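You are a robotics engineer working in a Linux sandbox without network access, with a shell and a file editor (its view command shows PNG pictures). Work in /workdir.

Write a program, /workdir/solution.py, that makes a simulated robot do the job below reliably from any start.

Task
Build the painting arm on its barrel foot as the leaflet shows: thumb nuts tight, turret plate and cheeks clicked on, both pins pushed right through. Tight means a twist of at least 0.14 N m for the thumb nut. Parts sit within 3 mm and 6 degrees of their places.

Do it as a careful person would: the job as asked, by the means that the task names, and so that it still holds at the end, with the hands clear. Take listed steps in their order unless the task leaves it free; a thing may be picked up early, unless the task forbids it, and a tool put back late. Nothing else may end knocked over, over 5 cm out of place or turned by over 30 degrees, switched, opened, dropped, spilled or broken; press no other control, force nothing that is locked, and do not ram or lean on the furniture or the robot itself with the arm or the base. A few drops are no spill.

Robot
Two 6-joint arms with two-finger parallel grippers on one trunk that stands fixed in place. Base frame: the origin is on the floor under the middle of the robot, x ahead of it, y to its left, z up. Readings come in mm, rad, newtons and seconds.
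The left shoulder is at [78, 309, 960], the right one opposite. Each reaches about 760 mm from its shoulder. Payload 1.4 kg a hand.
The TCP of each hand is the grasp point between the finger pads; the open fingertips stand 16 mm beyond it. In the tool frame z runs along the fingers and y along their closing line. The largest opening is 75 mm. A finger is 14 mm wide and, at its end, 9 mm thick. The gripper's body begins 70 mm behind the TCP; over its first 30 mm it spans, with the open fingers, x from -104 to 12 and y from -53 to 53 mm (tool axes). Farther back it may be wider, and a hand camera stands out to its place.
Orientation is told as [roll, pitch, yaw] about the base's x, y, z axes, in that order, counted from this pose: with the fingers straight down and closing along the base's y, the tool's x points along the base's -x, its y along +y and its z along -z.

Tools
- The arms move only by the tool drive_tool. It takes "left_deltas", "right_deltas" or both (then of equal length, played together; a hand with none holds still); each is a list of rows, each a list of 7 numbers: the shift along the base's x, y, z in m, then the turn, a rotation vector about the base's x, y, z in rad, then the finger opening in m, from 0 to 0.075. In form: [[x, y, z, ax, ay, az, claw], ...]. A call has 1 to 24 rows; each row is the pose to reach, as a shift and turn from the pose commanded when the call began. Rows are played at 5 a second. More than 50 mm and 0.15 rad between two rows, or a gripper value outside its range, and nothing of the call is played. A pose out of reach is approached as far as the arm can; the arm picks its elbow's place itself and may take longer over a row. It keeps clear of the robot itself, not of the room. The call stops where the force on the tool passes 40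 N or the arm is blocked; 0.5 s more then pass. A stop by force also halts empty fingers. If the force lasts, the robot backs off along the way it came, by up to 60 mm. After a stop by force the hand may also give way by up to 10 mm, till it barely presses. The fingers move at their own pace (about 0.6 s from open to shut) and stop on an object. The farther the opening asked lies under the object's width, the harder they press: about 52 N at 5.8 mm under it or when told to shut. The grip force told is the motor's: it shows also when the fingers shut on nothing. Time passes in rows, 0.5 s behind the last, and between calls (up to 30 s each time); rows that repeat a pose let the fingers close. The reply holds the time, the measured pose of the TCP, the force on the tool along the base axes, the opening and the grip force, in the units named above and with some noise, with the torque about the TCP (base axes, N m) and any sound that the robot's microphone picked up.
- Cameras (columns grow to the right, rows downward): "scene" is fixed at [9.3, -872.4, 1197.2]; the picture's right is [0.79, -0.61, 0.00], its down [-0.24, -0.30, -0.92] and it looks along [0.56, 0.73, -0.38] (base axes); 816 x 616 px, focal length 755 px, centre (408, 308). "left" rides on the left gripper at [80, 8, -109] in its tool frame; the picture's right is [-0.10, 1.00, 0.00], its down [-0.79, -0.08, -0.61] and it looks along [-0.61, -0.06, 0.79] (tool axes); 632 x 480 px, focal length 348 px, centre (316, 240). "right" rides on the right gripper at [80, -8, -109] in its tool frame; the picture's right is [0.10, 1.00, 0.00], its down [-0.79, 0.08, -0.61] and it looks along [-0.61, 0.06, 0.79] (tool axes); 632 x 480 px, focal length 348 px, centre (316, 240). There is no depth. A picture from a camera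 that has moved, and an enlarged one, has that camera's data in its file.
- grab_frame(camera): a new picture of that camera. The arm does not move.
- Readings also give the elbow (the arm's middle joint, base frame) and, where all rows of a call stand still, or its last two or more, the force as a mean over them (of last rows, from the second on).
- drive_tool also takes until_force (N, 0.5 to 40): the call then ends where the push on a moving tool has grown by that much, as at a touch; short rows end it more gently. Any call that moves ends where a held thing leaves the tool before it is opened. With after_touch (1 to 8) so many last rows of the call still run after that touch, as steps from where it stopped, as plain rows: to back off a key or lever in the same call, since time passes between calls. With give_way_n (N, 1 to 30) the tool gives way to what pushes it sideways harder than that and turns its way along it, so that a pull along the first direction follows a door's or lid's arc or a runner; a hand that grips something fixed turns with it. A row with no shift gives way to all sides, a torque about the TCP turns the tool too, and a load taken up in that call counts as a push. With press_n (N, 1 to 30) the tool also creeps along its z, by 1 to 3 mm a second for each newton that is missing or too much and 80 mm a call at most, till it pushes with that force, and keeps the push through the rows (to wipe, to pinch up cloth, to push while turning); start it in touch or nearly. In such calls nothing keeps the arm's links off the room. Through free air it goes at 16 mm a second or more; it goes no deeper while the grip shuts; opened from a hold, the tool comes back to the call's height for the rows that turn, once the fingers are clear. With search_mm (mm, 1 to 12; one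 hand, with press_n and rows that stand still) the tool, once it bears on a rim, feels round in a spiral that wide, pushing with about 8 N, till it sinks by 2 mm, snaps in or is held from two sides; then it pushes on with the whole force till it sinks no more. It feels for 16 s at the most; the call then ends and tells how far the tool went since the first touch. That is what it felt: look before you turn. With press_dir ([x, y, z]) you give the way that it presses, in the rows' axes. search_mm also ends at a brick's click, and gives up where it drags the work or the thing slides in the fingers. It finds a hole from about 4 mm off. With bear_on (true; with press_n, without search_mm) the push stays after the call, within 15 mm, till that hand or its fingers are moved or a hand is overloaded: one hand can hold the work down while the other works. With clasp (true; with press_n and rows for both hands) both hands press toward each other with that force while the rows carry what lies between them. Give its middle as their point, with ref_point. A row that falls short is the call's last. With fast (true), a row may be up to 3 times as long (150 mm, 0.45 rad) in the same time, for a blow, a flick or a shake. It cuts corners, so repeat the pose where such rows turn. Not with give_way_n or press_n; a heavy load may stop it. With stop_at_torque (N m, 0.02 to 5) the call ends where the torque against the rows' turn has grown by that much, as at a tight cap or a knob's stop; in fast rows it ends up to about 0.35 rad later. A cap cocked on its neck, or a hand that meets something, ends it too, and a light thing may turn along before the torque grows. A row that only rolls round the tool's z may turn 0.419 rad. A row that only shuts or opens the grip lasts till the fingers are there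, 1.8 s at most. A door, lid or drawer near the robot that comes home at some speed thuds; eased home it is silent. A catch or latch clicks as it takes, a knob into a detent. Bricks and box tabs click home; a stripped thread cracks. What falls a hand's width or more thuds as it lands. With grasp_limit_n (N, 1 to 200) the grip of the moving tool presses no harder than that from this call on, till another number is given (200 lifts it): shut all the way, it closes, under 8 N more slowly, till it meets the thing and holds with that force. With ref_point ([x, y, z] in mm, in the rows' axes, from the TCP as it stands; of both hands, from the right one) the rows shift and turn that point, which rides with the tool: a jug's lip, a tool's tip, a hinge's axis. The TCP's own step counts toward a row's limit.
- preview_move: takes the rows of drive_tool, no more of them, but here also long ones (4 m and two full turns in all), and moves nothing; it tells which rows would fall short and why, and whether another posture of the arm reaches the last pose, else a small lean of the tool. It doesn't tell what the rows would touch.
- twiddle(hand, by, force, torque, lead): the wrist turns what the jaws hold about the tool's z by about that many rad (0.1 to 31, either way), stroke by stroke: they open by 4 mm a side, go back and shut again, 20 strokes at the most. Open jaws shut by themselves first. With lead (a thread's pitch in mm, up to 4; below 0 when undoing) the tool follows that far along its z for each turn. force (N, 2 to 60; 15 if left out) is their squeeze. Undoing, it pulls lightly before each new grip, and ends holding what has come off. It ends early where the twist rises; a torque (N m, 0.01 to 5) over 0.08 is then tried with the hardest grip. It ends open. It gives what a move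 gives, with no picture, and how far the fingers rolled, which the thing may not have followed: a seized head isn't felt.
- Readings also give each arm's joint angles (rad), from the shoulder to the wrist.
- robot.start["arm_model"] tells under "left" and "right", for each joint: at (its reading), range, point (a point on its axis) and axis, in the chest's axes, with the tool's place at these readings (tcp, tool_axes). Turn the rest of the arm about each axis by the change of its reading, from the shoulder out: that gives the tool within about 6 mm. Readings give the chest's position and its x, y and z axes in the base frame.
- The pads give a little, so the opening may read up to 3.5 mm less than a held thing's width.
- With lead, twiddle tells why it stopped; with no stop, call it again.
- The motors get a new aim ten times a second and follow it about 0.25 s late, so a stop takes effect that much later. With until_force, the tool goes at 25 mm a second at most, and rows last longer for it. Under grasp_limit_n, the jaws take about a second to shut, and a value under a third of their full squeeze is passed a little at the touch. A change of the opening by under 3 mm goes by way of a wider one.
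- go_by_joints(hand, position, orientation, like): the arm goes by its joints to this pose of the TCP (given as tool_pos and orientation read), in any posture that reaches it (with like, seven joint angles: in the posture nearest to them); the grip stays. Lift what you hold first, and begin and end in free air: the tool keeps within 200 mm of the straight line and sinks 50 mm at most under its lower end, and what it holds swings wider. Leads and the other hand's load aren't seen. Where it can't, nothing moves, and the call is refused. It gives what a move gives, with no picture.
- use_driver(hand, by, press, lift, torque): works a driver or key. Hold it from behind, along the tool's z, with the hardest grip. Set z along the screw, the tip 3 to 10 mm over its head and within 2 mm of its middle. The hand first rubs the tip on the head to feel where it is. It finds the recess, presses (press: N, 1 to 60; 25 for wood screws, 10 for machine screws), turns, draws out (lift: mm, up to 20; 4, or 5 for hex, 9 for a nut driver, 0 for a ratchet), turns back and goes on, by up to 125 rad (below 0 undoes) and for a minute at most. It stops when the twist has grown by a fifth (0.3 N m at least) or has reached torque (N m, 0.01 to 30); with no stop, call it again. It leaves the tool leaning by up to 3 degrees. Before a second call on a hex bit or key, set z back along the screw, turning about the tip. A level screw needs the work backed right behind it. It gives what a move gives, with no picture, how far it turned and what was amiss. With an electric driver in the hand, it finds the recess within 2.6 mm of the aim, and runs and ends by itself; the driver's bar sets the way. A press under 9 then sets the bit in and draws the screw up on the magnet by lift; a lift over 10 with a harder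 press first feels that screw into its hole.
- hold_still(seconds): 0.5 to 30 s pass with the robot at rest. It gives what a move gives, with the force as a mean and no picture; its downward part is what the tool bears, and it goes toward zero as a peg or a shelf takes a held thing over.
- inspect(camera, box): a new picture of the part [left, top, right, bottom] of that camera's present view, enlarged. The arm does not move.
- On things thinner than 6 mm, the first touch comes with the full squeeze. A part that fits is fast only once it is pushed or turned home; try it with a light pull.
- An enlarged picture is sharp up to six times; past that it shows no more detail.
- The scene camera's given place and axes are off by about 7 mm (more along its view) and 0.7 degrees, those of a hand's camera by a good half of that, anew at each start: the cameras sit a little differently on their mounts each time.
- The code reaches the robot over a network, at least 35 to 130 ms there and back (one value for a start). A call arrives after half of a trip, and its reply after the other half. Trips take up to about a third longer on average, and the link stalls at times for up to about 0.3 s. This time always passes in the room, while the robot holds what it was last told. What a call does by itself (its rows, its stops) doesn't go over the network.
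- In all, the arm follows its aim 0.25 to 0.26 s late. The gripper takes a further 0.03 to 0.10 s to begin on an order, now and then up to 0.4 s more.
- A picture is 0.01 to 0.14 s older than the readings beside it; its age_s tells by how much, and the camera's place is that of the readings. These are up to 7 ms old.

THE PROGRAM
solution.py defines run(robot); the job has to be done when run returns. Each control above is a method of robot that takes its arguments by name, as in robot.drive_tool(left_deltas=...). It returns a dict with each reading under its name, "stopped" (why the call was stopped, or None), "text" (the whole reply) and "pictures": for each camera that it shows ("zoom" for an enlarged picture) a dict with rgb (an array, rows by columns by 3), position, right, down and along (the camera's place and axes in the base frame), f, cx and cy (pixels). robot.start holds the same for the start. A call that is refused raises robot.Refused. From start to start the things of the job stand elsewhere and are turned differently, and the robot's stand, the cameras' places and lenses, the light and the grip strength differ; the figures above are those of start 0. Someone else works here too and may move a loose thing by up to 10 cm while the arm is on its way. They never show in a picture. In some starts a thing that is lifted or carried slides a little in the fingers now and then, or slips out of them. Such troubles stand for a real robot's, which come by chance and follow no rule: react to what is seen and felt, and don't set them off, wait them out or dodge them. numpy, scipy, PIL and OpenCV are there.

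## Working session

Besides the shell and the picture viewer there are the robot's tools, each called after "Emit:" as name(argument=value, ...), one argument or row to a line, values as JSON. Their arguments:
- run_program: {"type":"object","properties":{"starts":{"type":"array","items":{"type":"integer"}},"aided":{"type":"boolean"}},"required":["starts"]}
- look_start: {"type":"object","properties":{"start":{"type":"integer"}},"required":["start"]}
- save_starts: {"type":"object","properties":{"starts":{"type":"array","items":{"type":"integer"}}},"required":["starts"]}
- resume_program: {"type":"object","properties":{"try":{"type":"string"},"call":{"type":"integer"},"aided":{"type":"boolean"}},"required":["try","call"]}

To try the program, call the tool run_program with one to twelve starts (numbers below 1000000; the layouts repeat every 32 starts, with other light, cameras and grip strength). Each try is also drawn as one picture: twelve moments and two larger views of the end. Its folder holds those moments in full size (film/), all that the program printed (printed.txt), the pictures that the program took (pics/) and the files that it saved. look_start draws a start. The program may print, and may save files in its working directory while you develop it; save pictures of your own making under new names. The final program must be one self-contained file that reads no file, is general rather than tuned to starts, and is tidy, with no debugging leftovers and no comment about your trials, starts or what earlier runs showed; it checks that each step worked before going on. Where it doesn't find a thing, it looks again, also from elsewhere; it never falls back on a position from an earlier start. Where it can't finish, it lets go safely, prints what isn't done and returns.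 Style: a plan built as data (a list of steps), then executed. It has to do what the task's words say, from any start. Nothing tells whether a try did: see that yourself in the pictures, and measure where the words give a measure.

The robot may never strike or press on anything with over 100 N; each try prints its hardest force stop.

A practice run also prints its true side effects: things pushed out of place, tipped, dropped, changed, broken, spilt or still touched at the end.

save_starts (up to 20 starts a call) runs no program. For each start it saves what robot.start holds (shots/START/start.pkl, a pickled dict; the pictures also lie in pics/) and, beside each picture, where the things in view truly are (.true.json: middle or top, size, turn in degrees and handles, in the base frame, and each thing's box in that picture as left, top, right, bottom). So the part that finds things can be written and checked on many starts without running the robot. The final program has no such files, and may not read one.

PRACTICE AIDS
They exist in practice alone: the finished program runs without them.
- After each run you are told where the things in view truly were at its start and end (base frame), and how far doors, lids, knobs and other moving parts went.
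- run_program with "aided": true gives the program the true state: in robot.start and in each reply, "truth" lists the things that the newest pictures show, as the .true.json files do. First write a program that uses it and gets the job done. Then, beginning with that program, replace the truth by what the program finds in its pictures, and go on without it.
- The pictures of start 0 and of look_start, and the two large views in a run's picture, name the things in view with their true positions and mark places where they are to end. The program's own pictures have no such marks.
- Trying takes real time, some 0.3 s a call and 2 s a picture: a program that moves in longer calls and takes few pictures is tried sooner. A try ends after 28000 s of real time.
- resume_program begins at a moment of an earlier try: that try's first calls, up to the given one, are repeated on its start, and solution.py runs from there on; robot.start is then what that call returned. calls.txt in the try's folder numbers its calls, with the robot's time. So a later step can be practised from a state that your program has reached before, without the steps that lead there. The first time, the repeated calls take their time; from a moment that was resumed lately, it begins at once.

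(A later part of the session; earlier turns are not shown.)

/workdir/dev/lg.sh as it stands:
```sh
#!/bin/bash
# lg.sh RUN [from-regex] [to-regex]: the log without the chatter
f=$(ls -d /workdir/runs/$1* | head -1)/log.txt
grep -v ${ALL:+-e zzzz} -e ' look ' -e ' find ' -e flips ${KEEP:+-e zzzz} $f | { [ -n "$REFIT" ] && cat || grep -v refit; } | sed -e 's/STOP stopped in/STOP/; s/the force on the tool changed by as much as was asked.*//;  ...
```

View /workdir/view/a.png

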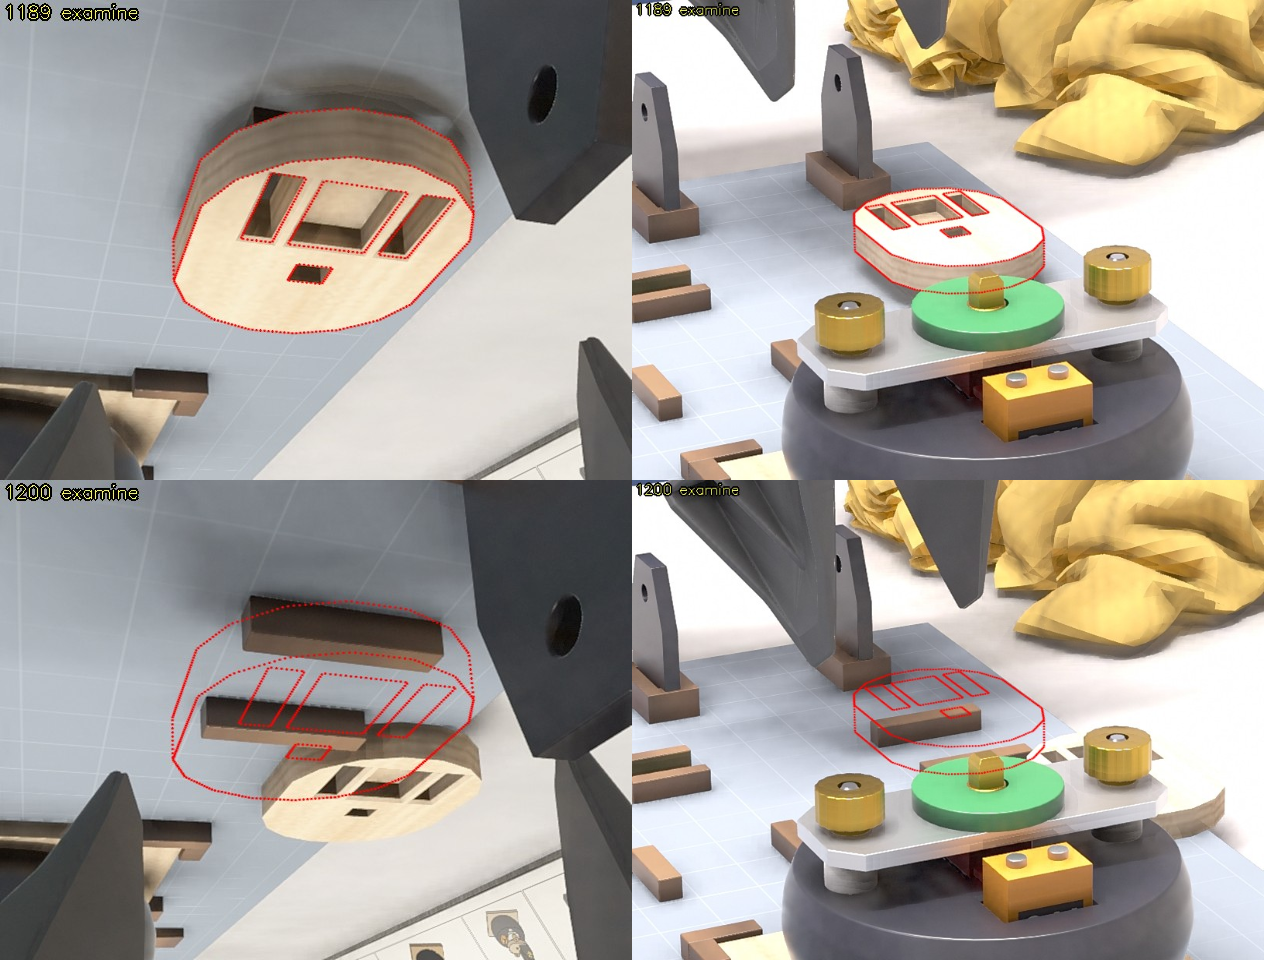

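```bash
cd /workdir; W=150 dev/lg.sh 027_start8 'CHECKPOINT near cheek' 'CHECKPOINT forearm' | grep -v -e creep -e 'ran up' | awk 'NR<75 || NR>105'
```

```text
923 CHECKPOINT near cheek cpu 121
923 plan fit left 0.85 36 36 None [67.6 280.0 34.6|0.0 160.0 -0.0]
933 at grasp [0.7 1.2 -2.0|0.1 -0.3 -0.0] [-3.5 -0.2 0.3]
934 at grasp [0.6 0.7 0.0|-0.1 -0.0 0.0] [3.6 0.2 -1.3]
935 closed 36 34.60 [0.7 0.3 1.4|0.1 0.1 0.1] [2.7 -0.0 -0.1]
940 lifted 34.60 [-1.1 -0.0 -1.5|-0.1 -0.6 -0.3]
942   >  {} STOP row 13 (left hand): the held thing left the tool; the commanded pose is now the measured one 
942 HEARD thud
942 LOST CHEEK [-5.3 37.2 146.8|-0.5 -0.1 0.7]
942 TROUBLE near cheek the part slipped out of the fingers
961 FOUND CHEEK [33.1 114.7 3.4|-1.8 -89.8 0.2]
961 plan put down left 8.02 36 36 [-110.5 -34.8 2.9|-46.7 -80.9 -46.7] [5.8 115.6 21.7|1.4 170.2 -2.0]
970 at grasp [-0.6 -0.9 -0.5|-0.4 0.3 -0.1] [0.3 -0.3 0.8]
971 closed 36 34.80 [-1.3 -0.2 0.6|-0.2 0.2 -0.1] [-0.8 0.1 1.6]
976 lifted 34.80 [1.3 0.6 -0.2|-0.8 -0.8 1.0]
984 put down [-0.2 -0.0 -2.4|0.1 -0.1 -0.2] [-3.3 1.5 8.1]
991 plan fit right 3.49 36 36 None [-124.6 -12.0 21.1|151.5 -87.6 12.9]
1003 at grasp [0.4 -0.6 -1.6|-0.3 0.0 0.1] [-0.5 -0.8 0.7]
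1004 at grasp [0.5 -0.5 0.7|-0.0 -0.2 0.1] [-2.1 -3.0 0.6]
1005 closed 36 34.80 [0.2 -0.4 1.1|-0.0 -0.0 0.1] [-0.7 -0.0 1.4]
1010 lifted 34.80 [2.1 0.3 -0.1|0.3 -0.7 -0.1]
1019 MISS [-0.0 1.2 -23.7|0.2 -1.5 -0.7] [-0.6 -0.6 1.1]
1024 MISS [-0.1 -0.7 -14.7|0.6 -1.0 1.4] [-0.1 0.0 0.9]
1027 pushed [-1.8 -1.1 -8.3|-0.6 1.1 0.4] [-1.5 -1.8 3.7]
1032 MISS [-0.4 -1.2 -8.2|-0.5 0.8 0.3] [-1.4 -1.4 3.1]
1033 felt 0 [-1.1 -0.2 -8.7|-0.3 0.7 0.4] [-0.9 -1.3 0.4]
1034 pushed [-1.6 -0.5 -8.7|-0.5 0.9 0.5] [-1.8 -2.0 3.4]
1039 MISS [-1.3 -0.4 -8.4|-0.7 1.2 0.2] [-1.6 -1.7 2.9]
1051 MISS [-0.7 -2.0 -14.3|-1.3 0.9 -1.1] [-0.5 -0.8 1.0]
1062 MISS [-0.3 -0.3 -13.5|-0.2 -0.4 -0.3] [0.1 0.3 1.0]
1064 pushed [-1.8 -1.5 -7.9|-0.9 0.7 0.2] [-0.5 -0.7 2.5]
1069 MISS [-2.1 -1.6 -8.4|-0.8 0.3 0.5] [-0.1 -0.1 2.0]
1071 felt 1 [0.8 -6.3 -8.0|-1.1 2.5 4.3] [1.4 -0.4 2.9]
1073 pushed [0.0 -9.3 -7.7|-1.5 0.3 -1.5] [0.1 0.3 4.9]
1078 MISS [-0.2 -9.6 -8.0|-1.8 0.3 -1.4] [0.3 0.4 4.8]
1090 MISS [3.1 2.4 -9.2|1.0 -1.3 -1.5] [-1.2 -1.4 1.0]
1101 MISS [-0.8 1.2 -12.5|0.3 0.3 0.9] [-1.1 -1.5 1.0]
1112 MISS [-1.2 0.5 -14.2|0.0 0.4 -0.1] [-1.4 -1.0 1.2]
1123 MISS [0.3 -0.2 -15.1|-0.4 0.2 -0.0] [0.6 0.2 1.2]
1125 pushed [-1.1 -1.2 -7.2|-1.0 0.7 0.3] [-2.4 -1.9 3.9]
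1130 MISS [-0.1 -2.6 -7.8|-0.5 0.6 0.8] [-2.4 -1.8 3.2]
1131 felt 2 [-1.2 -2.8 -8.7|-1.0 0.5 -0.1] [-3.2 -1.6 1.7]
1132 pushed [-2.3 -2.3 -8.0|-1.3 0.7 0.1] [-1.0 -0.7 3.1]
1137 MISS [-3.0 -2.4 -8.4|-1.1 0.2 -0.5] [-0.6 -0.1 2.8]
1147 MISS [-2.9 6.2 -17.0|-2.1 -0.1 0.4] [-0.0 -0.1 1.1]
1158 MISS [-0.3 0.0 -13.6|1.0 1.6 0.0] [0.3 -0.1 0.6]
1160 pushed [-1.6 0.1 -8.6|-0.3 0.9 0.5] [-0.6 -0.3 2.8]
1165 MISS [-0.1 -2.1 -9.6|-0.5 -0.3 -0.1] [-0.3 -0.3 2.6]
1167 felt 3 [0.5 -0.4 -8.4|-5.6 2.9 -0.7] [2.4 2.6 2.5]
1169 pushed [-1.2 0.0 -7.5|-0.3 0.5 0.5] [-1.8 -1.0 7.4]
1174 MISS [-0.8 -2.2 -8.8|-0.5 0.5 0.9] [-1.9 -1.0 7.2]
1186 MISS [1.9 5.6 -9.9|1.6 0.1 1.0] [-0.7 -0.6 1.6]
1197 MISS [1.7 0.7 -11.7|1.0 -0.4 -0.3] [-0.0 -0.1 0.8]
1206 MISS [0.2 0.2 -13.5|0.6 -1.5 -0.9] [-1.2 -1.7 0.8]
1208 pushed [-1.5 -1.1 -9.3|-0.7 0.6 0.1] [-1.2 -1.7 3.3]
1213 MISS [-2.2 -1.9 -9.9|-0.9 1.0 0.4] [-0.7 -1.4 2.8]
1214 felt 4 [-2.0 -0.3 -11.1|-1.1 1.1 0.3] [-1.0 -1.1 0.8]
1215 pushed [-2.3 -0.8 -11.2|-1.1 1.1 0.3] [-1.4 -1.9 1.7]
1220 MISS [-1.9 -1.0 -9.7|-1.0 1.3 -0.0] [-1.4 -1.7 1.4]
1232 MISS [-0.3 0.5 -13.8|-0.1 -0.2 0.1] [-0.3 -0.9 1.0]
1234 pushed [-1.8 -0.9 -9.1|-1.0 0.8 0.0] [-1.8 -1.4 4.0]
1239 MISS [-1.3 -2.2 -9.6|-1.4 1.3 0.2] [-1.7 -1.5 3.5]
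1241 felt 5 [-1.0 -3.3 -9.8|-4.4 3.5 0.6] [0.7 0.3 3.8]
1243 pushed [-1.1 -4.0 -8.0|-0.6 0.3 -0.1] [-1.3 -1.2 6.2]
1248 MISS [-0.3 -5.4 -8.9|-0.3 -0.5 -0.2] [-0.8 -1.1 5.6]
1249 TROUBLE near cheek the part would not go in
1265 put down [-0.4 -0.5 -0.1|-0.2 -0.4 -0.3] [-0.6 0.0 2.7]
1275 plan fit right 4.57 36 36 None [-3.5 -283.8 21.4|85.8 -148.2 7.5]
1285 at grasp [0.6 -2.2 -0.7|-0.4 -0.4 0.1] [-0.2 -0.1 -0.2]
1286 at grasp [1.4 -0.4 2.4|0.1 -0.1 -0.1] [4.9 0.7 -2.4]
1287 closed 36 34.50 [1.2 0.7 2.5|0.4 0.0 -0.2] [2.3 0.7 -0.0]
1292 lifted 34.50 [-1.1 -0.2 -2.6|-0.7 0.6 -0.0]
1301 MISS [-3.0 1.8 -26.2|0.1 0.9 1.6] [0.1 -0.1 0.7]
1312 MISS [0.8 -0.2 -13.5|-0.2 0.3 -0.2] [-0.2 -0.7 0.9]
1445 LET GO [0.5 -1.6 -1.0|-0.5 -0.1 0.5] False
1445 PLACED upper link [0.5 -1.6 -1.0|-0.5 -0.1 0.5]
1445 CHECKPOINT shoulder pin cpu 209
1445 plan fit left 4.32 14 14 None [-140.5 -130.0 21.1|0.0 150.0 0.0]
1454 at grasp [-0.0 -1.1 -1.0|-0.2 0.4 -0.4] [-1.6 1.1 1.4]
1455 closed 14 12.60 [-1.0 0.4 -1.6|0.1 0.2 -0.2] [-1.7 2.2 0.6]
1460 lifted 12.60 [0.8 -0.2 0.1|-0.7 0.1 0.6]
1468 MISS [53.4 -3.2 -2.5|0.4 -0.0 -0.9] [0.1 -0.4 0.8]
1475 MISS [47.4 0.0 -0.5|0.2 -0.2 0.2] [-2.5 0.1 0.1]
1482 pushed [24.4 0.3 0.4|-0.1 -0.3 0.2] [-2.2 0.5 0.7]
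1487 MISS [25.2 0.1 1.4|-0.8 -2.3 -1.2] [-1.9 0.5 0.6]
1492 LET GO [26.4 0.5 1.4|0.7 0.9 -0.4] False
1492 poke left 26.37 [-33.7 0.0 -1.0|0.0 110.0 0.0]
1506 wiggled 24.31 [22.3 2.5 -0.4|-0.2 -0.1 0.4] [-8.0 -0.7 4.3]
1508 wiggled 21.42 [19.2 2.9 -0.7|-0.3 -0.1 0.3] [-11.2 0.5 7.1]
1509 poked [16.1 2.4 -0.5|-0.2 -0.0 0.2] [-15.1 1.6 7.6]
1515 poke left 21.57 [-33.7 0.0 -1.0|0.0 110.0 0.0]
1528 wiggled 19.12 [17.2 0.2 0.7|-0.8 -0.1 -0.2] [-9.3 -0.2 5.1]
1530 wiggled 16.34 [14.2 -0.0 0.3|-0.8 0.2 -0.3] [-11.5 0.5 7.1]
1531 poked [11.0 0.9 0.7|-0.9 -0.1 -0.1] [-16.4 2.7 7.9]
1537 poke left 15.73 [-33.7 0.0 -1.0|0.0 110.0 0.0]
1553 poked [-4.5 0.6 -9.4|0.3 2.0 -1.0] [-14.5 2.1 10.2]
1559 PLACED shoulder pin [0.6 -0.5 0.3|0.6 -1.1 -0.6]
1559 CHECKPOINT forearm cpu 223
```

```bash
cd /workdir; REFIT=1 W=190 dev/lg.sh 027_start8 '^1312 MISS' 'CHECKPOINT shoulder' | grep -v -e creep -e 'ran up' | grep -e LET -e HEARD -e PLACED -e pushed -e 'refit TURRET' -e 'refit LINK' | tail -22;  REFIT=1 W=190 dev/lg.sh 027_start8 '^1475 MISS' 'CHECKPOINT forearm' | cut -c1-170| grep -v 'ran up'; ls runs/027_start8/ov | awk -F_ '$1>1440 && $1<1560' | tr '\n' ' '
```

```text
1364 PLACED near cheek [-0.5 0.3 -0.6|-0.2 0.5 1.0]
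1372 refit LINK ((0.75 [0.3 -0.1 -0.0|0.1 -0.0 0.1]) (0.75 [0.3 -0.1 -0.0|0.1 -0.0 0.1])) 543.11 (0.04 0.14)
1380 refit LINK ((0.77 [0.9 -1.0 0.5|-0.6 -0.7 0.6])) 366.52 (0.18 0.80)
1387 refit TURRET ((0.57 [0.4 0.3 -0.5|-0.3 -0.4 0.4]) (0.61 [0.5 0.4 -0.5|-0.4 -0.7 0.6])) 119.81 (1.15 0.31)
1387 refit LINK ((0.71 [0.4 -0.2 -0.3|-0.1 0.8 -0.8]) (0.70 [0.4 -0.2 -0.3|-0.1 0.8 -0.8]) (0.70 [0.4 -0.2 -0.3|-0.1 0.8 -0.8])) 511.34 (0.05 0.17)
1398 refit TURRET ((0.64 [-0.0 -0.0 -0.0|-0.0 0.0 -0.0]) (0.64 [0.0 -0.1 -0.1|-0.0 0.0 -0.0])) 128.93 (1.25 0.28)
1398 refit LINK ((0.65 [0.3 0.1 0.1|0.0 -0.0 -0.1]) (0.65 [0.3 0.1 -0.3|0.1 -0.0 -0.1]) (0.65 [0.3 0.1 -0.3|0.1 -0.0 -0.1])) 470.44 (0.06 0.16)
1407 refit TURRET ((0.64 [0.0 -0.1 -0.0|-0.0 -0.0 0.0]) (0.63 [0.0 -0.1 -0.0|-0.0 -0.0 0.0])) 128.55 (1.34 0.28)
1407 refit LINK ((0.62 [0.3 0.1 -0.7|0.1 0.1 -0.0]) (0.62 [0.3 0.1 -0.7|0.1 0.1 -0.0]) (0.62 [0.3 0.1 -0.7|0.1 0.1 -0.0])) 446.99 (0.06 0.16)
1412 refit TURRET ((0.63 [0.0 -0.0 -0.0|-0.0 0.0 -0.0]) (0.63 [0.0 0.0 -0.0|-0.0 0.0 0.0])) 127.14 (1.40 0.28)
1412 refit LINK ((0.61 [-0.0 0.0 -0.0|0.0 -0.0 -0.0]) (0.61 [-0.0 0.0 -0.0|0.0 -0.0 -0.0]) (0.61 [-0.0 0.0 -0.0|0.0 -0.0 -0.0])) 444.59 (0.06 0.16)
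1423 pushed [-0.1 -0.0 -10.2|-0.2 0.2 0.1] [0.1 0.1 -0.1]
1428 refit TURRET ((0.69 [0.1 -0.4 -0.2|-0.0 -0.0 -0.1]) (0.69 [0.1 -0.5 -0.2|0.0 -0.0 -0.1])) 147.36 (1.26 0.25)
1428 refit LINK ((0.63 [-1.3 0.2 0.6|-0.0 0.2 0.1]) (0.63 [-1.3 0.2 0.7|-0.0 0.2 0.1]) (0.63 [-1.3 0.2 0.7|-0.0 0.2 0.1])) 454.82 (0.05 0.16)
1431 pushed [0.9 -1.1 -4.0|-0.2 0.1 -0.2] [0.5 1.1 3.0]
1436 refit TURRET ((0.67 [0.0 0.5 -0.0|-0.0 0.1 0.0]) (0.67 [-0.0 0.7 0.0|0.0 0.1 0.0])) 177.34 (0.61 0.19)
1436 refit LINK ((0.63 [-0.3 0.0 0.0|0.1 0.1 0.1]) (0.63 [-0.3 0.0 0.0|0.1 0.1 0.1]) (0.63 [-0.3 0.0 -0.0|0.1 0.1 0.1])) 438.34 (0.05 0.16)
1438 pushed [-0.7 -0.1 -1.4|-0.1 0.4 -0.1] [-0.7 -0.1 -0.0]
1445 refit LINK ((0.61 [-1.1 1.0 -0.5|0.4 0.4 -0.6]) (0.61 [-1.2 1.0 -0.5|0.4 0.4 -0.6]) (0.61 [-1.1 1.0 -0.5|0.4 0.4 -0.6]) (0.61 [-1.2 1.0 -0.5|0.4 0.4 -0.6])) 446.00 (0.05 0.15)
1445 refit TURRET ((0.70 [0.0 -0.5 -0.0|-0.0 -0.1 0.1]) (0.70 [0.1 -0.9 -0.2|-0.1 -0.1 0.0])) 163.80 (0.74 0.19)
1445 LET GO [0.5 -1.6 -1.0|-0.5 -0.1 0.5] False
1445 PLACED upper link [0.5 -1.6 -1.0|-0.5 -0.1 0.5]
1475 MISS [47.4 0.0 -0.5|0.2 -0.2 0.2] [-2.5 0.1 0.1]
1476 creep 23.89 [20.2 0.4 -1.5|0.0 -0.1 0.0] [-2.0 0.3 0.1]
1477 creep 20.23 [17.2 -0.3 -0.2|-0.1 -0.3 0.2] [-2.3 0.2 0.4]
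1478 creep 17.17 [13.8 -0.1 -0.7|-0.1 -0.2 0.2] [-2.2 0.2 0.4]
1479 creep 13.83 [10.0 -0.7 -0.1|-0.1 -0.2 0.3] [-2.7 -0.1 0.6]
1480 creep 10.02 [6.3 -0.2 -0.3|-0.0 -0.3 0.2] [-2.2 0.5 0.8]
1481 creep 6.27 [2.3 0.2 -0.5|0.1 -0.1 0.2] [-2.0 0.3 0.1]
1482 creep 2.34 [0.9 0.1 0.1|-0.1 -0.3 0.2] [-2.2 0.5 0.7]
1482 pushed [24.4 0.3 0.4|-0.1 -0.3 0.2] [-2.2 0.5 0.7]
1487 refit LINK ((0.52 [0.4 0.3 0.0|0.1 -0.1 -0.5]) (0.67 [2.1 -0.1 0.4|-0.4 -2.0 -1.5]) (0.62 [0.3 0.1 -0.0|-0.2 -0.0 -1.5])) 71.10 (0.56 0.44)
1487 refit SHOULDER_PIN ((0.49 [0.1 -0.0 -0.0|0.4 0.0 0.0]) (0.49 [0.6 -0.2 -0.1|0.5 -0.1 0.1]) (0.49 [0.7 -0.3 -0.2|0.4 -0.1 0.1])) 82.07 (0.35 0.66)
1487 MISS [25.2 0.1 1.4|-0.8 -2.3 -1.2] [-1.9 0.5 0.6]
1492 refit SHOULDER_PIN ((0.53 [-1.2 0.2 -2.1|-1.7 -3.3 -0.9]) (0.53 [-2.7 0.6 -1.9|0.6 -2.6 -1.7]) (0.21 [11.4 0.4 -1.4|-0.8 -3.3 -0.2]) (0.27 [9.3 0.5 -1.4|0.5 -2.7 -1.
1492 refit LINK ((0.57 [-0.1 -0.2 0.4|-0.2 -0.1 -0.1]) (0.58 [-0.1 -0.2 0.4|-0.2 -0.1 -0.1]) (0.57 [-0.1 -0.2 0.4|-0.2 -0.1 -0.1])) 130.60 (0.10 0.25)
1492 LET GO [26.4 0.5 1.4|0.7 0.9 -0.4] False
1492 poke left 26.37 [-33.7 0.0 -1.0|0.0 110.0 0.0]
1500 refit SHOULDER_PIN ((0.52 [-1.3 1.1 0.3|-0.1 -0.4 0.8])) 136.04 (0.17 0.59)
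1500 refit LINK ((0.51 [-1.0 0.6 -0.6|0.2 1.1 -0.2]) (0.67 [-1.9 0.8 -0.7|0.3 1.9 0.2]) (0.58 [-1.5 0.5 -0.6|0.1 1.6 0.2])) 213.37 (0.07 0.24)
1503 creep 33.05 [28.9 1.1 -1.8|0.1 0.2 -0.2] [-1.6 1.1 0.8]
1504 creep 28.93 [25.7 2.3 -1.2|0.1 0.1 -0.1] [-5.0 1.3 3.1]
1505 creep 25.68 [24.3 1.0 -0.3|-0.3 -0.1 0.1] [-9.3 0.8 4.5]
1506 wiggled 24.31 [22.3 2.5 -0.4|-0.2 -0.1 0.4] [-8.0 -0.7 4.3]
1507 creep 22.34 [21.4 2.6 0.5|-0.2 -0.3 0.4] [-13.3 1.6 7.1]
1508 wiggled 21.42 [19.2 2.9 -0.7|-0.3 -0.1 0.3] [-11.2 0.5 7.1]
1509 creep 19.23 [18.1 2.4 -0.5|-0.2 -0.0 0.2] [-15.1 1.6 7.6]
1509 poked [16.1 2.4 -0.5|-0.2 -0.0 0.2] [-15.1 1.6 7.6]
1515 refit SHOULDER_PIN ((0.26 [-0.0 -1.7 -0.8|1.7 -1.2 1.2]) (0.53 [-4.0 -2.2 -1.1|2.0 -2.0 3.8])) 118.86 (0.14 0.67)
1515 refit LINK ((0.57 [1.2 -0.5 -0.1|-0.1 -0.0 0.9]) (0.62 [1.4 -0.5 -0.2|-0.0 -0.1 1.1]) (0.58 [1.0 -0.0 -0.1|0.5 0.2 1.1])) 166.44 (0.08 0.34)
1515 poke left 21.57 [-33.7 0.0 -1.0|0.0 110.0 0.0]
1521 refit SHOULDER_PIN ((0.54 [0.1 -0.6 -0.2|0.3 -0.1 0.0])) 111.93 (0.21 0.61)
1521 refit LINK ((0.64 [0.1 -0.2 -0.0|-0.1 -0.0 0.0]) (0.64 [0.1 -0.2 -0.0|-0.1 -0.0 0.0]) (0.64 [0.1 -0.2 -0.0|-0.0 -0.0 0.0])) 179.24 (0.08 0.28)
1524 creep 28.49 [24.7 1.3 0.9|-0.0 -0.1 -0.0] [-1.1 0.8 0.6]
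1525 creep 24.72 [21.8 0.8 0.7|-0.1 -0.0 -0.0] [-4.5 1.5 1.8]
1526 creep 21.83 [19.9 0.7 0.3|-0.4 -0.0 -0.0] [-9.7 0.7 4.5]
1527 creep 19.94 [19.1 0.5 0.9|-0.6 -0.2 0.0] [-13.0 2.0 5.7]
1528 wiggled 19.12 [17.2 0.2 0.7|-0.8 -0.1 -0.2] [-9.3 -0.2 5.1]
1529 creep 17.25 [16.3 0.6 0.7|-0.8 -0.1 -0.2] [-14.4 2.6 7.5]
1530 wiggled 16.34 [14.2 -0.0 0.3|-0.8 0.2 -0.3] [-11.5 0.5 7.1]
1531 creep 14.19 [13.3 0.9 0.7|-0.9 -0.1 -0.1] [-16.4 2.7 7.9]
1531 poked [11.0 0.9 0.7|-0.9 -0.1 -0.1] [-16.4 2.7 7.9]
1537 refit SHOULDER_PIN ((0.21 [0.1 -1.2 -0.3|1.8 -0.6 0.7]) (0.46 [-4.2 -1.0 -0.4|2.7 -1.4 2.4])) 95.39 (0.20 0.70)
1537 refit LINK ((0.64 [0.5 -0.7 -0.1|-0.0 0.0 -0.0]) (0.64 [0.6 -0.9 -0.1|-0.1 -0.0 -0.1]) (0.63 [0.4 -0.5 -0.1|0.3 0.1 -0.0])) 176.60 (0.07 0.27)
1537 poke left 15.73 [-33.7 0.0 -1.0|0.0 110.0 0.0]
1544 refit SHOULDER_PIN ((0.47 [0.1 -0.6 -0.2|0.0 0.0 0.0])) 91.28 (0.23 0.65)
1544 refit LINK ((0.63 [0.0 -0.2 -0.0|-0.1 -0.0 -0.0]) (0.63 [0.0 -0.3 -0.0|-0.2 -0.0 -0.0]) (0.63 [0.0 -0.2 -0.0|-0.1 -0.0 -0.0])) 159.91 (0.08 0.28)
1547 creep 22.14 [17.3 -0.2 -1.3|0.3 0.1 -0.1] [-1.9 0.8 0.7]
1548 creep 17.31 [14.4 -0.4 -0.9|-0.2 0.0 -0.0] [-9.1 2.5 5.0]
1549 creep 14.40 [11.9 -0.2 -1.0|-0.7 0.1 -0.1] [-17.6 3.3 9.3]
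1550 creep 11.86 [9.0 -0.1 -2.5|-0.8 0.4 -0.3] [-18.4 3.0 11.2]
1551 creep 8.98 [4.8 0.5 -5.8|-0.3 1.0 -0.5] [-17.6 2.9 10.9]
1552 creep 4.80 [-1.8 0.6 -9.4|0.3 2.0 -1.0] [-15.4 2.1 11.3]
1553 creep -1.82 [-1.8 0.6 -9.4|0.3 2.0 -1.0] [-14.5 2.1 10.2]
1553 poked [-4.5 0.6 -9.4|0.3 2.0 -1.0] [-14.5 2.1 10.2]
1559 refit SHOULDER_PIN ((0.24 [-0.6 -0.5 0.5|-0.7 1.0 0.5]) (0.23 [0.3 -0.7 0.3|-1.0 2.3 0.1])) 43.72 (0.47 0.90)
1559 refit LINK ((0.63 [0.1 -0.6 -0.1|-0.1 -0.0 -0.1]) (0.63 [0.1 -0.9 -0.1|-0.3 -0.1 -0.1]) (0.63 [0.0 -0.5 -0.1|0.1 0.0 -0.1])) 176.93 (0.07 0.26)
1559 PLACED shoulder pin [0.6 -0.5 0.3|0.6 -1.1 -0.6]
1559 CHECKPOINT forearm cpu 223
1445_examine_0.jpg 1445_examine_1.jpg 1445_examine_2.jpg 1452_examine_0.jpg 1452_examine_1.jpg 1452_examine_2.jpg 1459_closed_0.jpg 1459_closed_1.jpg 1468_sight_0.jpg 1468_sight_1.jpg 1468_sight_2.jpg 1475_sight_0.jpg 1475_sight_1.jpg 1475_sight_2.jpg 1487_sight_0.jpg 1487_sight_1.jpg 1487_sight_2.jpg 1492_examine_0.jpg 1492_examine_1.jpg 1492_examine_2.jpg 1500_examine_0.jpg 1500_examine_1.jpg 1500_examine_2.jpg 1515_examine_0.jpg 1515_examine_1.jpg 1515_examine_2.jpg 1521_examine_0.jpg 1521_examine_1.jpg 1521_examine_2.jpg 1537_examine_0.jpg 1537_examine_1.jpg 1537_examine_2.jpg 1544_examine_0.jpg 1544_examine_1.jpg 1544_examine_2.jpg 1559_examine_0.jpg 1559_examine_1.jpg 1559_examine_2.jpg 
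```

```bash
cd /workdir; cat > dev/mont.py <<'E'
"""mont.py RUN name name ...: overlays (prefix match) two abreast -> view/a.png"""
import cv2,glob,numpy as np,sys
p=glob.glob('runs/'+sys.argv[1])[0]+'/ov/'
fs=[glob.glob(p+a.replace(':','_*_')+'*')[0] for a in sys.argv[2:]]
n=2 if len(fs)<5 else 3;w,h=(632,480) if n==2 else (500,380)
ims=[cv2.resize(cv2.imread(f),(w,h),interpolation=cv2.INTER_AREA) for f in fs];ims+=[ims[0]*0]*(-len(ims)%n)
cv2.imwrite('view/a.png',np.vstack([np.hstack(ims[k:k+n]) for k in range(0,len(ims),n)]))
E
python dev/mont.py 027_start8 1487:0 1487:1 1500:0 1500:1 1559:0 1559:1
```

```text
(no output)
```

View /workdir/view/a.png

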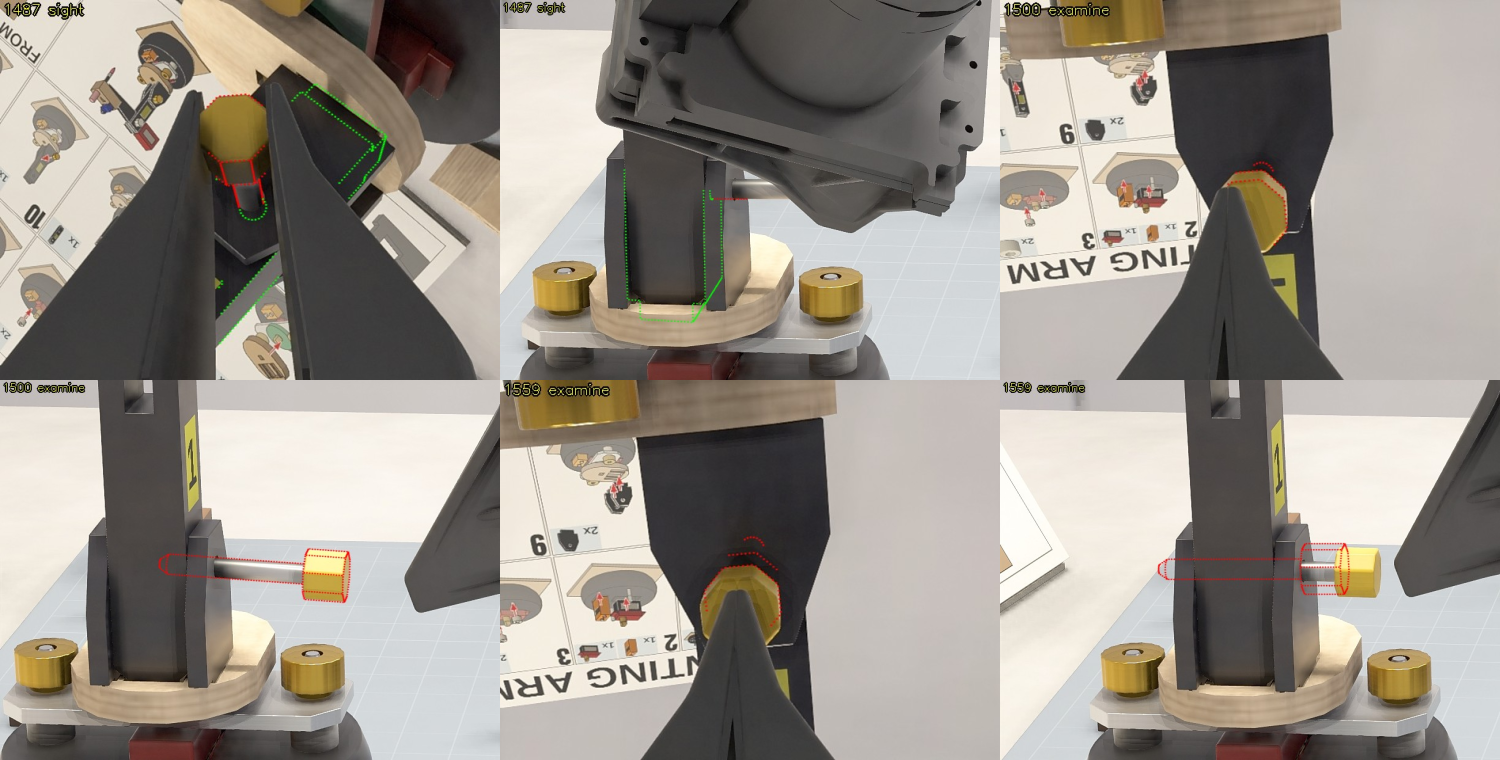

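```bash
cd /workdir; for s in 4 10 14 44; do echo == $s; W=110 dev/lg.sh 027_start$s 'CHECKPOINT shoulder' 'CHECKPOINT forearm' | sed -n '/LET GO/,$p' | grep -v CHECKP; W=110 dev/lg.sh 027_start$s 'CHECKPOINT elbow' 'CHECKPOINT wrist' | sed -n '/LET GO/,$p'| grep -v CHECKP; done
```

```text
== 4
1242 LET GO [7.2 0.9 -0.3|2.4 0.3 1.2] False
1242 poke right 7.17 [-33.7 0.0 -1.0|0.0 110.0 0.0]
1253 creep 13.73 [9.2 1.0 -0.0|-0.3 -0.0 -0.1] [-0.9 -0.2 -0.7]
1254 creep 9.16 [4.6 -1.3 -2.4|-0.7 0.2 -0.1] [-1.8 -1.5 0.7]
1255 creep 4.62 [-0.0 -0.9 -2.6|-0.7 0.2 -0.0] [-2.3 -1.6 1.2]
1256 creep -0.04 [-0.4 -1.2 -2.3|-0.5 0.2 -0.1] [-4.7 -1.9 2.3]
1256 poked [-2.4 -1.2 -2.3|-0.5 0.2 -0.1] [-4.7 -1.9 2.3]
1262 PLACED shoulder pin [-0.2 0.2 0.1|1.7 -0.3 -0.2]
1433 LET GO [3.0 1.1 -0.1|1.9 0.2 1.7] False
1433 poke right 3.00 [-33.7 0.0 -1.0|0.0 110.0 0.0]
1444 creep 10.08 [5.7 -1.8 -1.4|-0.2 0.1 -0.0] [-1.6 -1.2 0.7]
1445 creep 5.74 [1.5 -1.6 -1.9|-0.4 0.2 0.3] [-2.0 -1.7 0.4]
1446 creep 1.54 [-0.7 -1.5 -2.0|-0.3 0.3 0.3] [-2.3 -1.0 0.7]
1446 poked [-2.7 -1.5 -2.0|-0.3 0.3 0.3] [-2.3 -1.0 0.7]
1452 PLACED elbow pin [-0.2 0.3 0.4|0.6 -0.3 0.4]
== 10
1353 LET GO [6.0 -2.0 0.9|-1.8 -1.0 -2.0] False
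1353 poke right 5.98 [-33.7 0.0 -1.0|0.0 110.0 0.0]
1364 creep 13.24 [9.2 -0.4 -0.6|-0.2 0.2 -0.1] [-0.5 0.4 1.2]
1365 creep 9.25 [5.0 -1.1 -1.2|-0.4 0.3 0.0] [-1.6 -1.0 1.1]
1366 creep 4.98 [0.6 -0.5 0.1|-0.3 0.2 -0.1] [-1.2 -0.8 0.4]
1367 creep 0.56 [-0.2 -0.0 -0.0|-0.1 0.1 0.0] [-2.8 -1.8 0.3]
1367 poked [-2.2 -0.0 -0.0|-0.1 0.1 0.0] [-2.8 -1.8 0.3]
1371 PLACED shoulder pin [-0.3 1.3 0.2|-0.2 -0.4 1.6]
1626 LET GO [10.2 0.1 -0.3|-1.0 0.9 -0.2] False
1626 poke right 10.16 [-33.7 0.0 -1.0|0.0 110.0 0.0]
1634 creep 18.22 [13.7 0.0 -0.5|-0.1 0.1 -0.3] [-1.5 -1.3 0.2]
1635 creep 13.68 [9.6 -0.3 -0.2|-0.1 0.2 -0.2] [-1.6 -1.7 0.4]
1636 creep 9.60 [5.4 -0.1 0.0|-0.1 0.1 -0.2] [-1.6 -1.2 0.4]
1637 creep 5.41 [0.5 -0.2 -0.1|-0.1 0.1 -0.1] [-1.4 -1.2 -0.1]
1638 creep 0.54 [-0.0 -0.6 -0.7|-0.2 0.1 -0.2] [-1.6 -1.1 0.4]
1638 poked [-2.0 -0.6 -0.7|-0.2 0.1 -0.2] [-1.6 -1.1 0.4]
1644 PLACED elbow pin [0.1 -0.6 -0.1|1.4 0.5 -0.5]
== 14
1271 LET GO [22.1 -0.8 -0.5|-0.5 1.9 -0.4] False
1271 poke right 22.09 [-33.7 0.0 -1.0|0.0 110.0 0.0]
1282 creep 28.46 [24.1 0.2 -0.4|0.1 0.3 0.1] [-1.6 -1.4 0.9]
1283 creep 24.14 [21.2 -0.4 -1.3|0.1 0.3 -0.1] [-3.6 -0.4 2.0]
1284 creep 21.23 [19.6 -0.3 -0.6|0.2 0.2 -0.0] [-5.7 -1.6 2.9]
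1285 creep 19.59 [18.8 -1.3 -0.8|0.4 0.2 -0.3] [-9.8 -2.4 3.8]
1286 wiggled 18.78 [16.8 -1.5 -0.1|0.3 0.3 -0.3] [-8.1 -2.0 3.6]
1287 creep 16.83 [16.3 -1.0 1.2|0.8 -0.0 -0.3] [-11.7 -3.5 5.1]
1288 wiggled 16.35 [12.4 -0.9 -0.9|0.1 0.3 -0.3] [-1.2 -1.6 1.0]
1289 creep 12.44 [9.2 -0.5 -0.7|0.1 0.3 0.0] [-1.4 -0.9 1.4]
1290 creep 9.16 [6.1 0.6 -1.1|0.0 0.3 0.1] [-1.2 -1.2 0.9]
1291 creep 6.07 [2.8 0.3 -0.9|0.0 0.3 0.1] [-1.6 -1.2 0.3]
1292 creep 2.76 [0.3 -0.2 -1.0|-0.1 0.3 0.1] [-1.9 -1.9 1.1]
1292 poked [-1.7 -0.2 -1.0|-0.1 0.3 0.1] [-1.9 -1.9 1.1]
1298 PLACED shoulder pin [-0.3 1.3 0.3|-0.9 -0.7 0.9]
1482 LET GO [11.8 -0.1 -0.8|-1.0 1.4 -0.2] False
1482 poke right 11.84 [-33.7 0.0 -1.0|0.0 110.0 0.0]
1493 creep 18.94 [15.9 0.2 -0.6|-0.2 0.2 0.1] [-1.7 -1.4 0.5]
1494 creep 15.87 [12.5 -0.0 -1.1|-0.2 0.3 0.1] [-0.5 0.8 0.3]
1495 creep 12.49 [9.7 -1.1 -1.3|-0.2 0.2 0.0] [-1.8 -1.5 0.4]
1496 creep 9.74 [8.0 -1.0 -0.8|-0.1 0.2 0.0] [-1.3 -1.3 0.3]
1497 creep 7.98 [5.6 0.1 -0.6|-0.1 0.2 0.1] [-1.3 -0.7 0.0]
1498 creep 5.64 [3.4 0.2 0.4|-0.1 0.1 0.1] [-1.8 -1.2 -0.1]
1499 creep 3.43 [1.0 0.2 -1.1|-0.2 0.2 0.2] [-1.6 -1.3 0.2]
1499 poked [-1.0 0.2 -1.1|-0.2 0.2 0.2] [-1.6 -1.3 0.2]
1505 PLACED elbow pin [0.1 -0.3 1.2|1.2 -1.1 -0.6]
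== 44
1339 LET GO [5.9 0.1 -0.3|0.3 0.7 0.5] False
1339 poke right 5.91 [-33.7 0.0 -1.0|0.0 110.0 0.0]
1348 creep 12.64 [9.2 2.1 1.6|0.2 -0.1 0.2] [-2.1 -1.4 1.0]
1349 creep 9.24 [5.1 1.3 -0.5|-0.0 0.2 0.1] [-2.2 -1.7 1.1]
1350 creep 5.11 [0.7 0.7 0.2|-0.1 0.2 0.1] [-2.9 -1.3 1.5]
1351 creep 0.73 [0.4 0.5 0.7|0.1 0.0 0.1] [-5.6 -2.7 2.6]
1351 poked [-1.6 0.5 0.7|0.1 0.0 0.1] [-5.6 -2.7 2.6]
1357 PLACED shoulder pin [-0.3 -0.6 0.6|-2.4 -0.2 -0.1]
1550 LET GO [4.1 0.4 0.3|-0.2 0.2 0.7] False
1550 poke right 4.09 [-33.7 0.0 -1.0|0.0 110.0 0.0]
1559 creep 9.92 [6.7 0.5 0.0|-0.1 0.2 0.2] [-1.9 -1.5 0.3]
1560 creep 6.70 [2.7 -1.0 -0.6|-0.2 0.1 0.0] [-2.0 -1.5 0.2]
1561 creep 2.67 [-0.6 -1.4 -1.5|-0.3 0.1 -0.1] [-2.2 -1.7 0.4]
1561 poked [-2.6 -1.4 -1.5|-0.3 0.1 -0.1] [-2.2 -1.7 0.4]
1567 PLACED elbow pin [-0.0 0.5 0.2|-1.0 0.4 0.4]
```

```bash
cd /workdir; W=120 dev/lg.sh 027_start8 'CHECKPOINT forearm' 'CHECKPOINT elbow' | grep -v -e creep -e 'ran up' -e 'at grasp' -e lifted -e closed | awk 'NR<50 || /plan|TROUBLE|LET|PLACED/'
```

```text
1559 CHECKPOINT forearm cpu 223
1559 plan fit right 2.43 8.00 8.00 None [-168.7 -266.0 26.0|63.5 117.0 -29.7]
1586 MISS [-1.9 6.8 -44.0|1.6 1.1 -0.5] [-1.0 -1.0 -0.4]
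1597 MISS [1.0 0.5 -34.3|0.2 -0.0 -0.3] [4.0 1.2 0.3]
1604 MISS [0.3 0.0 -36.4|-0.0 -0.0 -0.2] [2.7 0.8 0.1]
1607 pushed [0.6 -1.2 -30.3|-0.2 0.2 -0.3] [2.1 0.9 0.5]
1612 MISS [0.2 -1.0 -30.3|-0.2 0.2 -0.0] [1.8 0.6 0.3]
1613 felt 0 [0.2 -1.3 -29.4|-0.2 0.1 0.0] [-1.7 -0.2 -1.4]
1624 pushed [-0.1 -2.0 -3.6|-0.4 0.2 -0.0] [1.2 0.5 1.3]
1629 MISS [-0.7 -0.9 -4.6|-0.5 0.5 -0.2] [1.5 0.5 1.1]
1630 wiggled 6.26 [0.8 -3.4 -7.4|-1.0 0.7 -0.4] [-2.7 -1.3 -1.3]
1631 pushed [0.4 -4.0 -6.7|-1.0 0.8 -0.4] [-2.5 -0.9 -1.0]
1636 MISS [-0.5 -1.1 -5.7|-1.9 0.4 -0.1] [-2.3 -1.2 -1.2]
1637 wiggled 6.59 [-0.4 -1.1 -6.6|-0.6 0.5 0.1] [-4.2 -1.6 -1.1]
1638 pushed [-0.3 -1.8 -4.9|-0.6 0.5 -0.0] [-2.4 -1.0 -0.7]
1643 MISS [-0.5 -1.0 -5.4|-0.9 0.5 -0.0] [-2.4 -1.0 -0.6]
1655 MISS [0.8 -1.5 -37.0|-0.2 0.1 -0.2] [-1.6 -0.3 -0.5]
1666 MISS [-0.0 -0.2 -34.9|-0.3 0.0 -0.2] [2.1 0.7 0.2]
1672 pushed [0.6 -1.4 -11.6|-0.3 -0.0 -0.2] [-2.3 -1.4 -0.3]
1677 MISS [-0.8 1.4 -12.2|-0.9 -0.0 0.4] [-1.9 -0.9 -0.6]
1678 wiggled 13.68 [-0.6 -0.9 -12.6|-0.4 0.3 -0.1] [-1.8 -0.6 -1.4]
1679 pushed [-0.3 -0.9 -10.1|-0.4 0.2 -0.1] [0.5 0.0 -0.0]
1684 MISS [-0.8 -0.3 -9.7|-0.3 0.0 0.0] [0.6 0.1 -0.3]
1685 wiggled 11.50 [-0.0 -0.6 -8.0|-0.4 -0.1 -0.0] [-1.4 -0.6 -1.7]
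1686 pushed [0.0 -0.8 -5.0|-0.4 -0.1 -0.0] [1.4 0.2 0.2]
1691 MISS [-0.4 -1.0 -5.1|-0.7 -0.5 -0.2] [1.1 0.1 0.5]
1703 MISS [-0.1 -0.5 -35.1|-0.6 0.2 -0.4] [3.7 1.3 0.2]
1706 pushed [-0.7 -0.5 -27.0|-0.4 0.3 -0.0] [1.8 0.6 0.0]
1711 MISS [-0.7 -0.2 -27.6|-0.2 0.2 0.2] [1.6 0.6 -0.2]
1712 felt 2 [-1.1 -0.9 -33.4|-0.6 0.7 0.1] [-3.6 -1.5 -1.6]
1713 pushed [-1.5 -1.1 -33.0|-0.5 0.6 0.1] [-2.5 -0.6 -0.8]
1718 MISS [-2.3 -0.9 -34.4|-0.7 0.9 0.3] [-2.0 -0.8 -1.1]
1730 MISS [0.6 1.1 -32.6|0.3 -0.2 0.4] [2.6 1.3 0.1]
1737 MISS [0.1 0.4 -33.8|0.3 -0.1 0.5] [0.6 0.1 -0.4]
1749 pushed [-1.3 0.1 0.6|0.1 0.1 0.2] [1.0 -0.1 0.9]
1754 MISS [-0.6 3.1 0.7|-0.8 0.3 0.1] [1.9 0.5 1.7]
1761 LET GO [-0.5 2.5 0.7|-0.6 0.4 0.2] False
1761 TROUBLE forearm the part is not home
1764 plan fit right 2.01 8.00 8.00 None [0.3 -19.6 178.0|-97.3 97.6 44.7]
1788 MISS [1.3 -0.6 -38.9|1.2 -0.3 -0.2] [3.5 1.0 0.5]
1799 MISS [0.6 -0.3 -34.2|0.2 0.2 -0.0] [3.1 1.5 0.1]
1808 pushed [-1.1 -2.1 -5.4|-0.8 0.4 -0.1] [-3.4 -0.9 -1.0]
1813 MISS [-1.1 -0.4 -5.8|-1.9 0.6 0.2] [-3.3 -1.2 -1.2]
1814 wiggled 6.26 [-1.0 -1.8 -7.8|-1.1 0.5 -0.0] [-3.6 -1.4 -1.3]
1815 pushed [-1.2 -2.2 -6.7|-1.1 0.5 -0.0] [-3.3 -1.2 -0.9]
1820 MISS [-1.1 -1.2 -5.6|-0.9 0.4 0.2] [-2.4 -0.9 -0.9]
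1821 wiggled 6.87 [0.1 -1.6 -6.0|-0.8 0.4 0.0] [-1.5 -0.5 -1.2]
1822 pushed [0.0 -1.9 -3.6|-0.8 0.3 0.0] [1.1 -0.1 0.3]
1827 MISS [-0.8 -1.2 -4.0|-0.9 0.3 0.1] [1.1 0.5 -0.0]
2101 TROUBLE forearm the part would not go in
2127 plan fit left 2.67 20.00 20.00 None [-86.6 293.0 25.8|76.6 -131.8 21.4]
2248 LET GO [-0.2 -0.5 -0.4|0.1 1.2 0.0] False
2248 PLACED forearm [-0.2 -0.5 -0.4|0.1 1.2 0.0]
```

```bash
cd /workdir; cat dev/t_aim2.py | head -30
```

```text
from harness import *
def series(run,h):
    R=replies('../runs/'+run);side=SIDES[h];aim=None;o=[]
    for n,name,k,r in R:
        if h+'_joint angles' not in r: continue
        q=np.delete(r[h+'_joint angles'],2);T=limb_poses(side,q)[3]
        if aim is None: aim=T;pa=pq=q
        rows=k.get(h+'_deltas')
        if rows:
            aim=nudged(aim,np.r_[np.array(rows[-1][:3])*1e3,rows[-1][3:6]])
            if r['stopped']: aim=T
        a=joints_for(side,aim);o.append((n,name,bool(rows),a-pa,q-pq,pq-pa,q-a,r['stopped']));pa,pq=a,q
    return o
if __name__=='__main__':
    import matplotlib;matplotlib.use('Agg')
```

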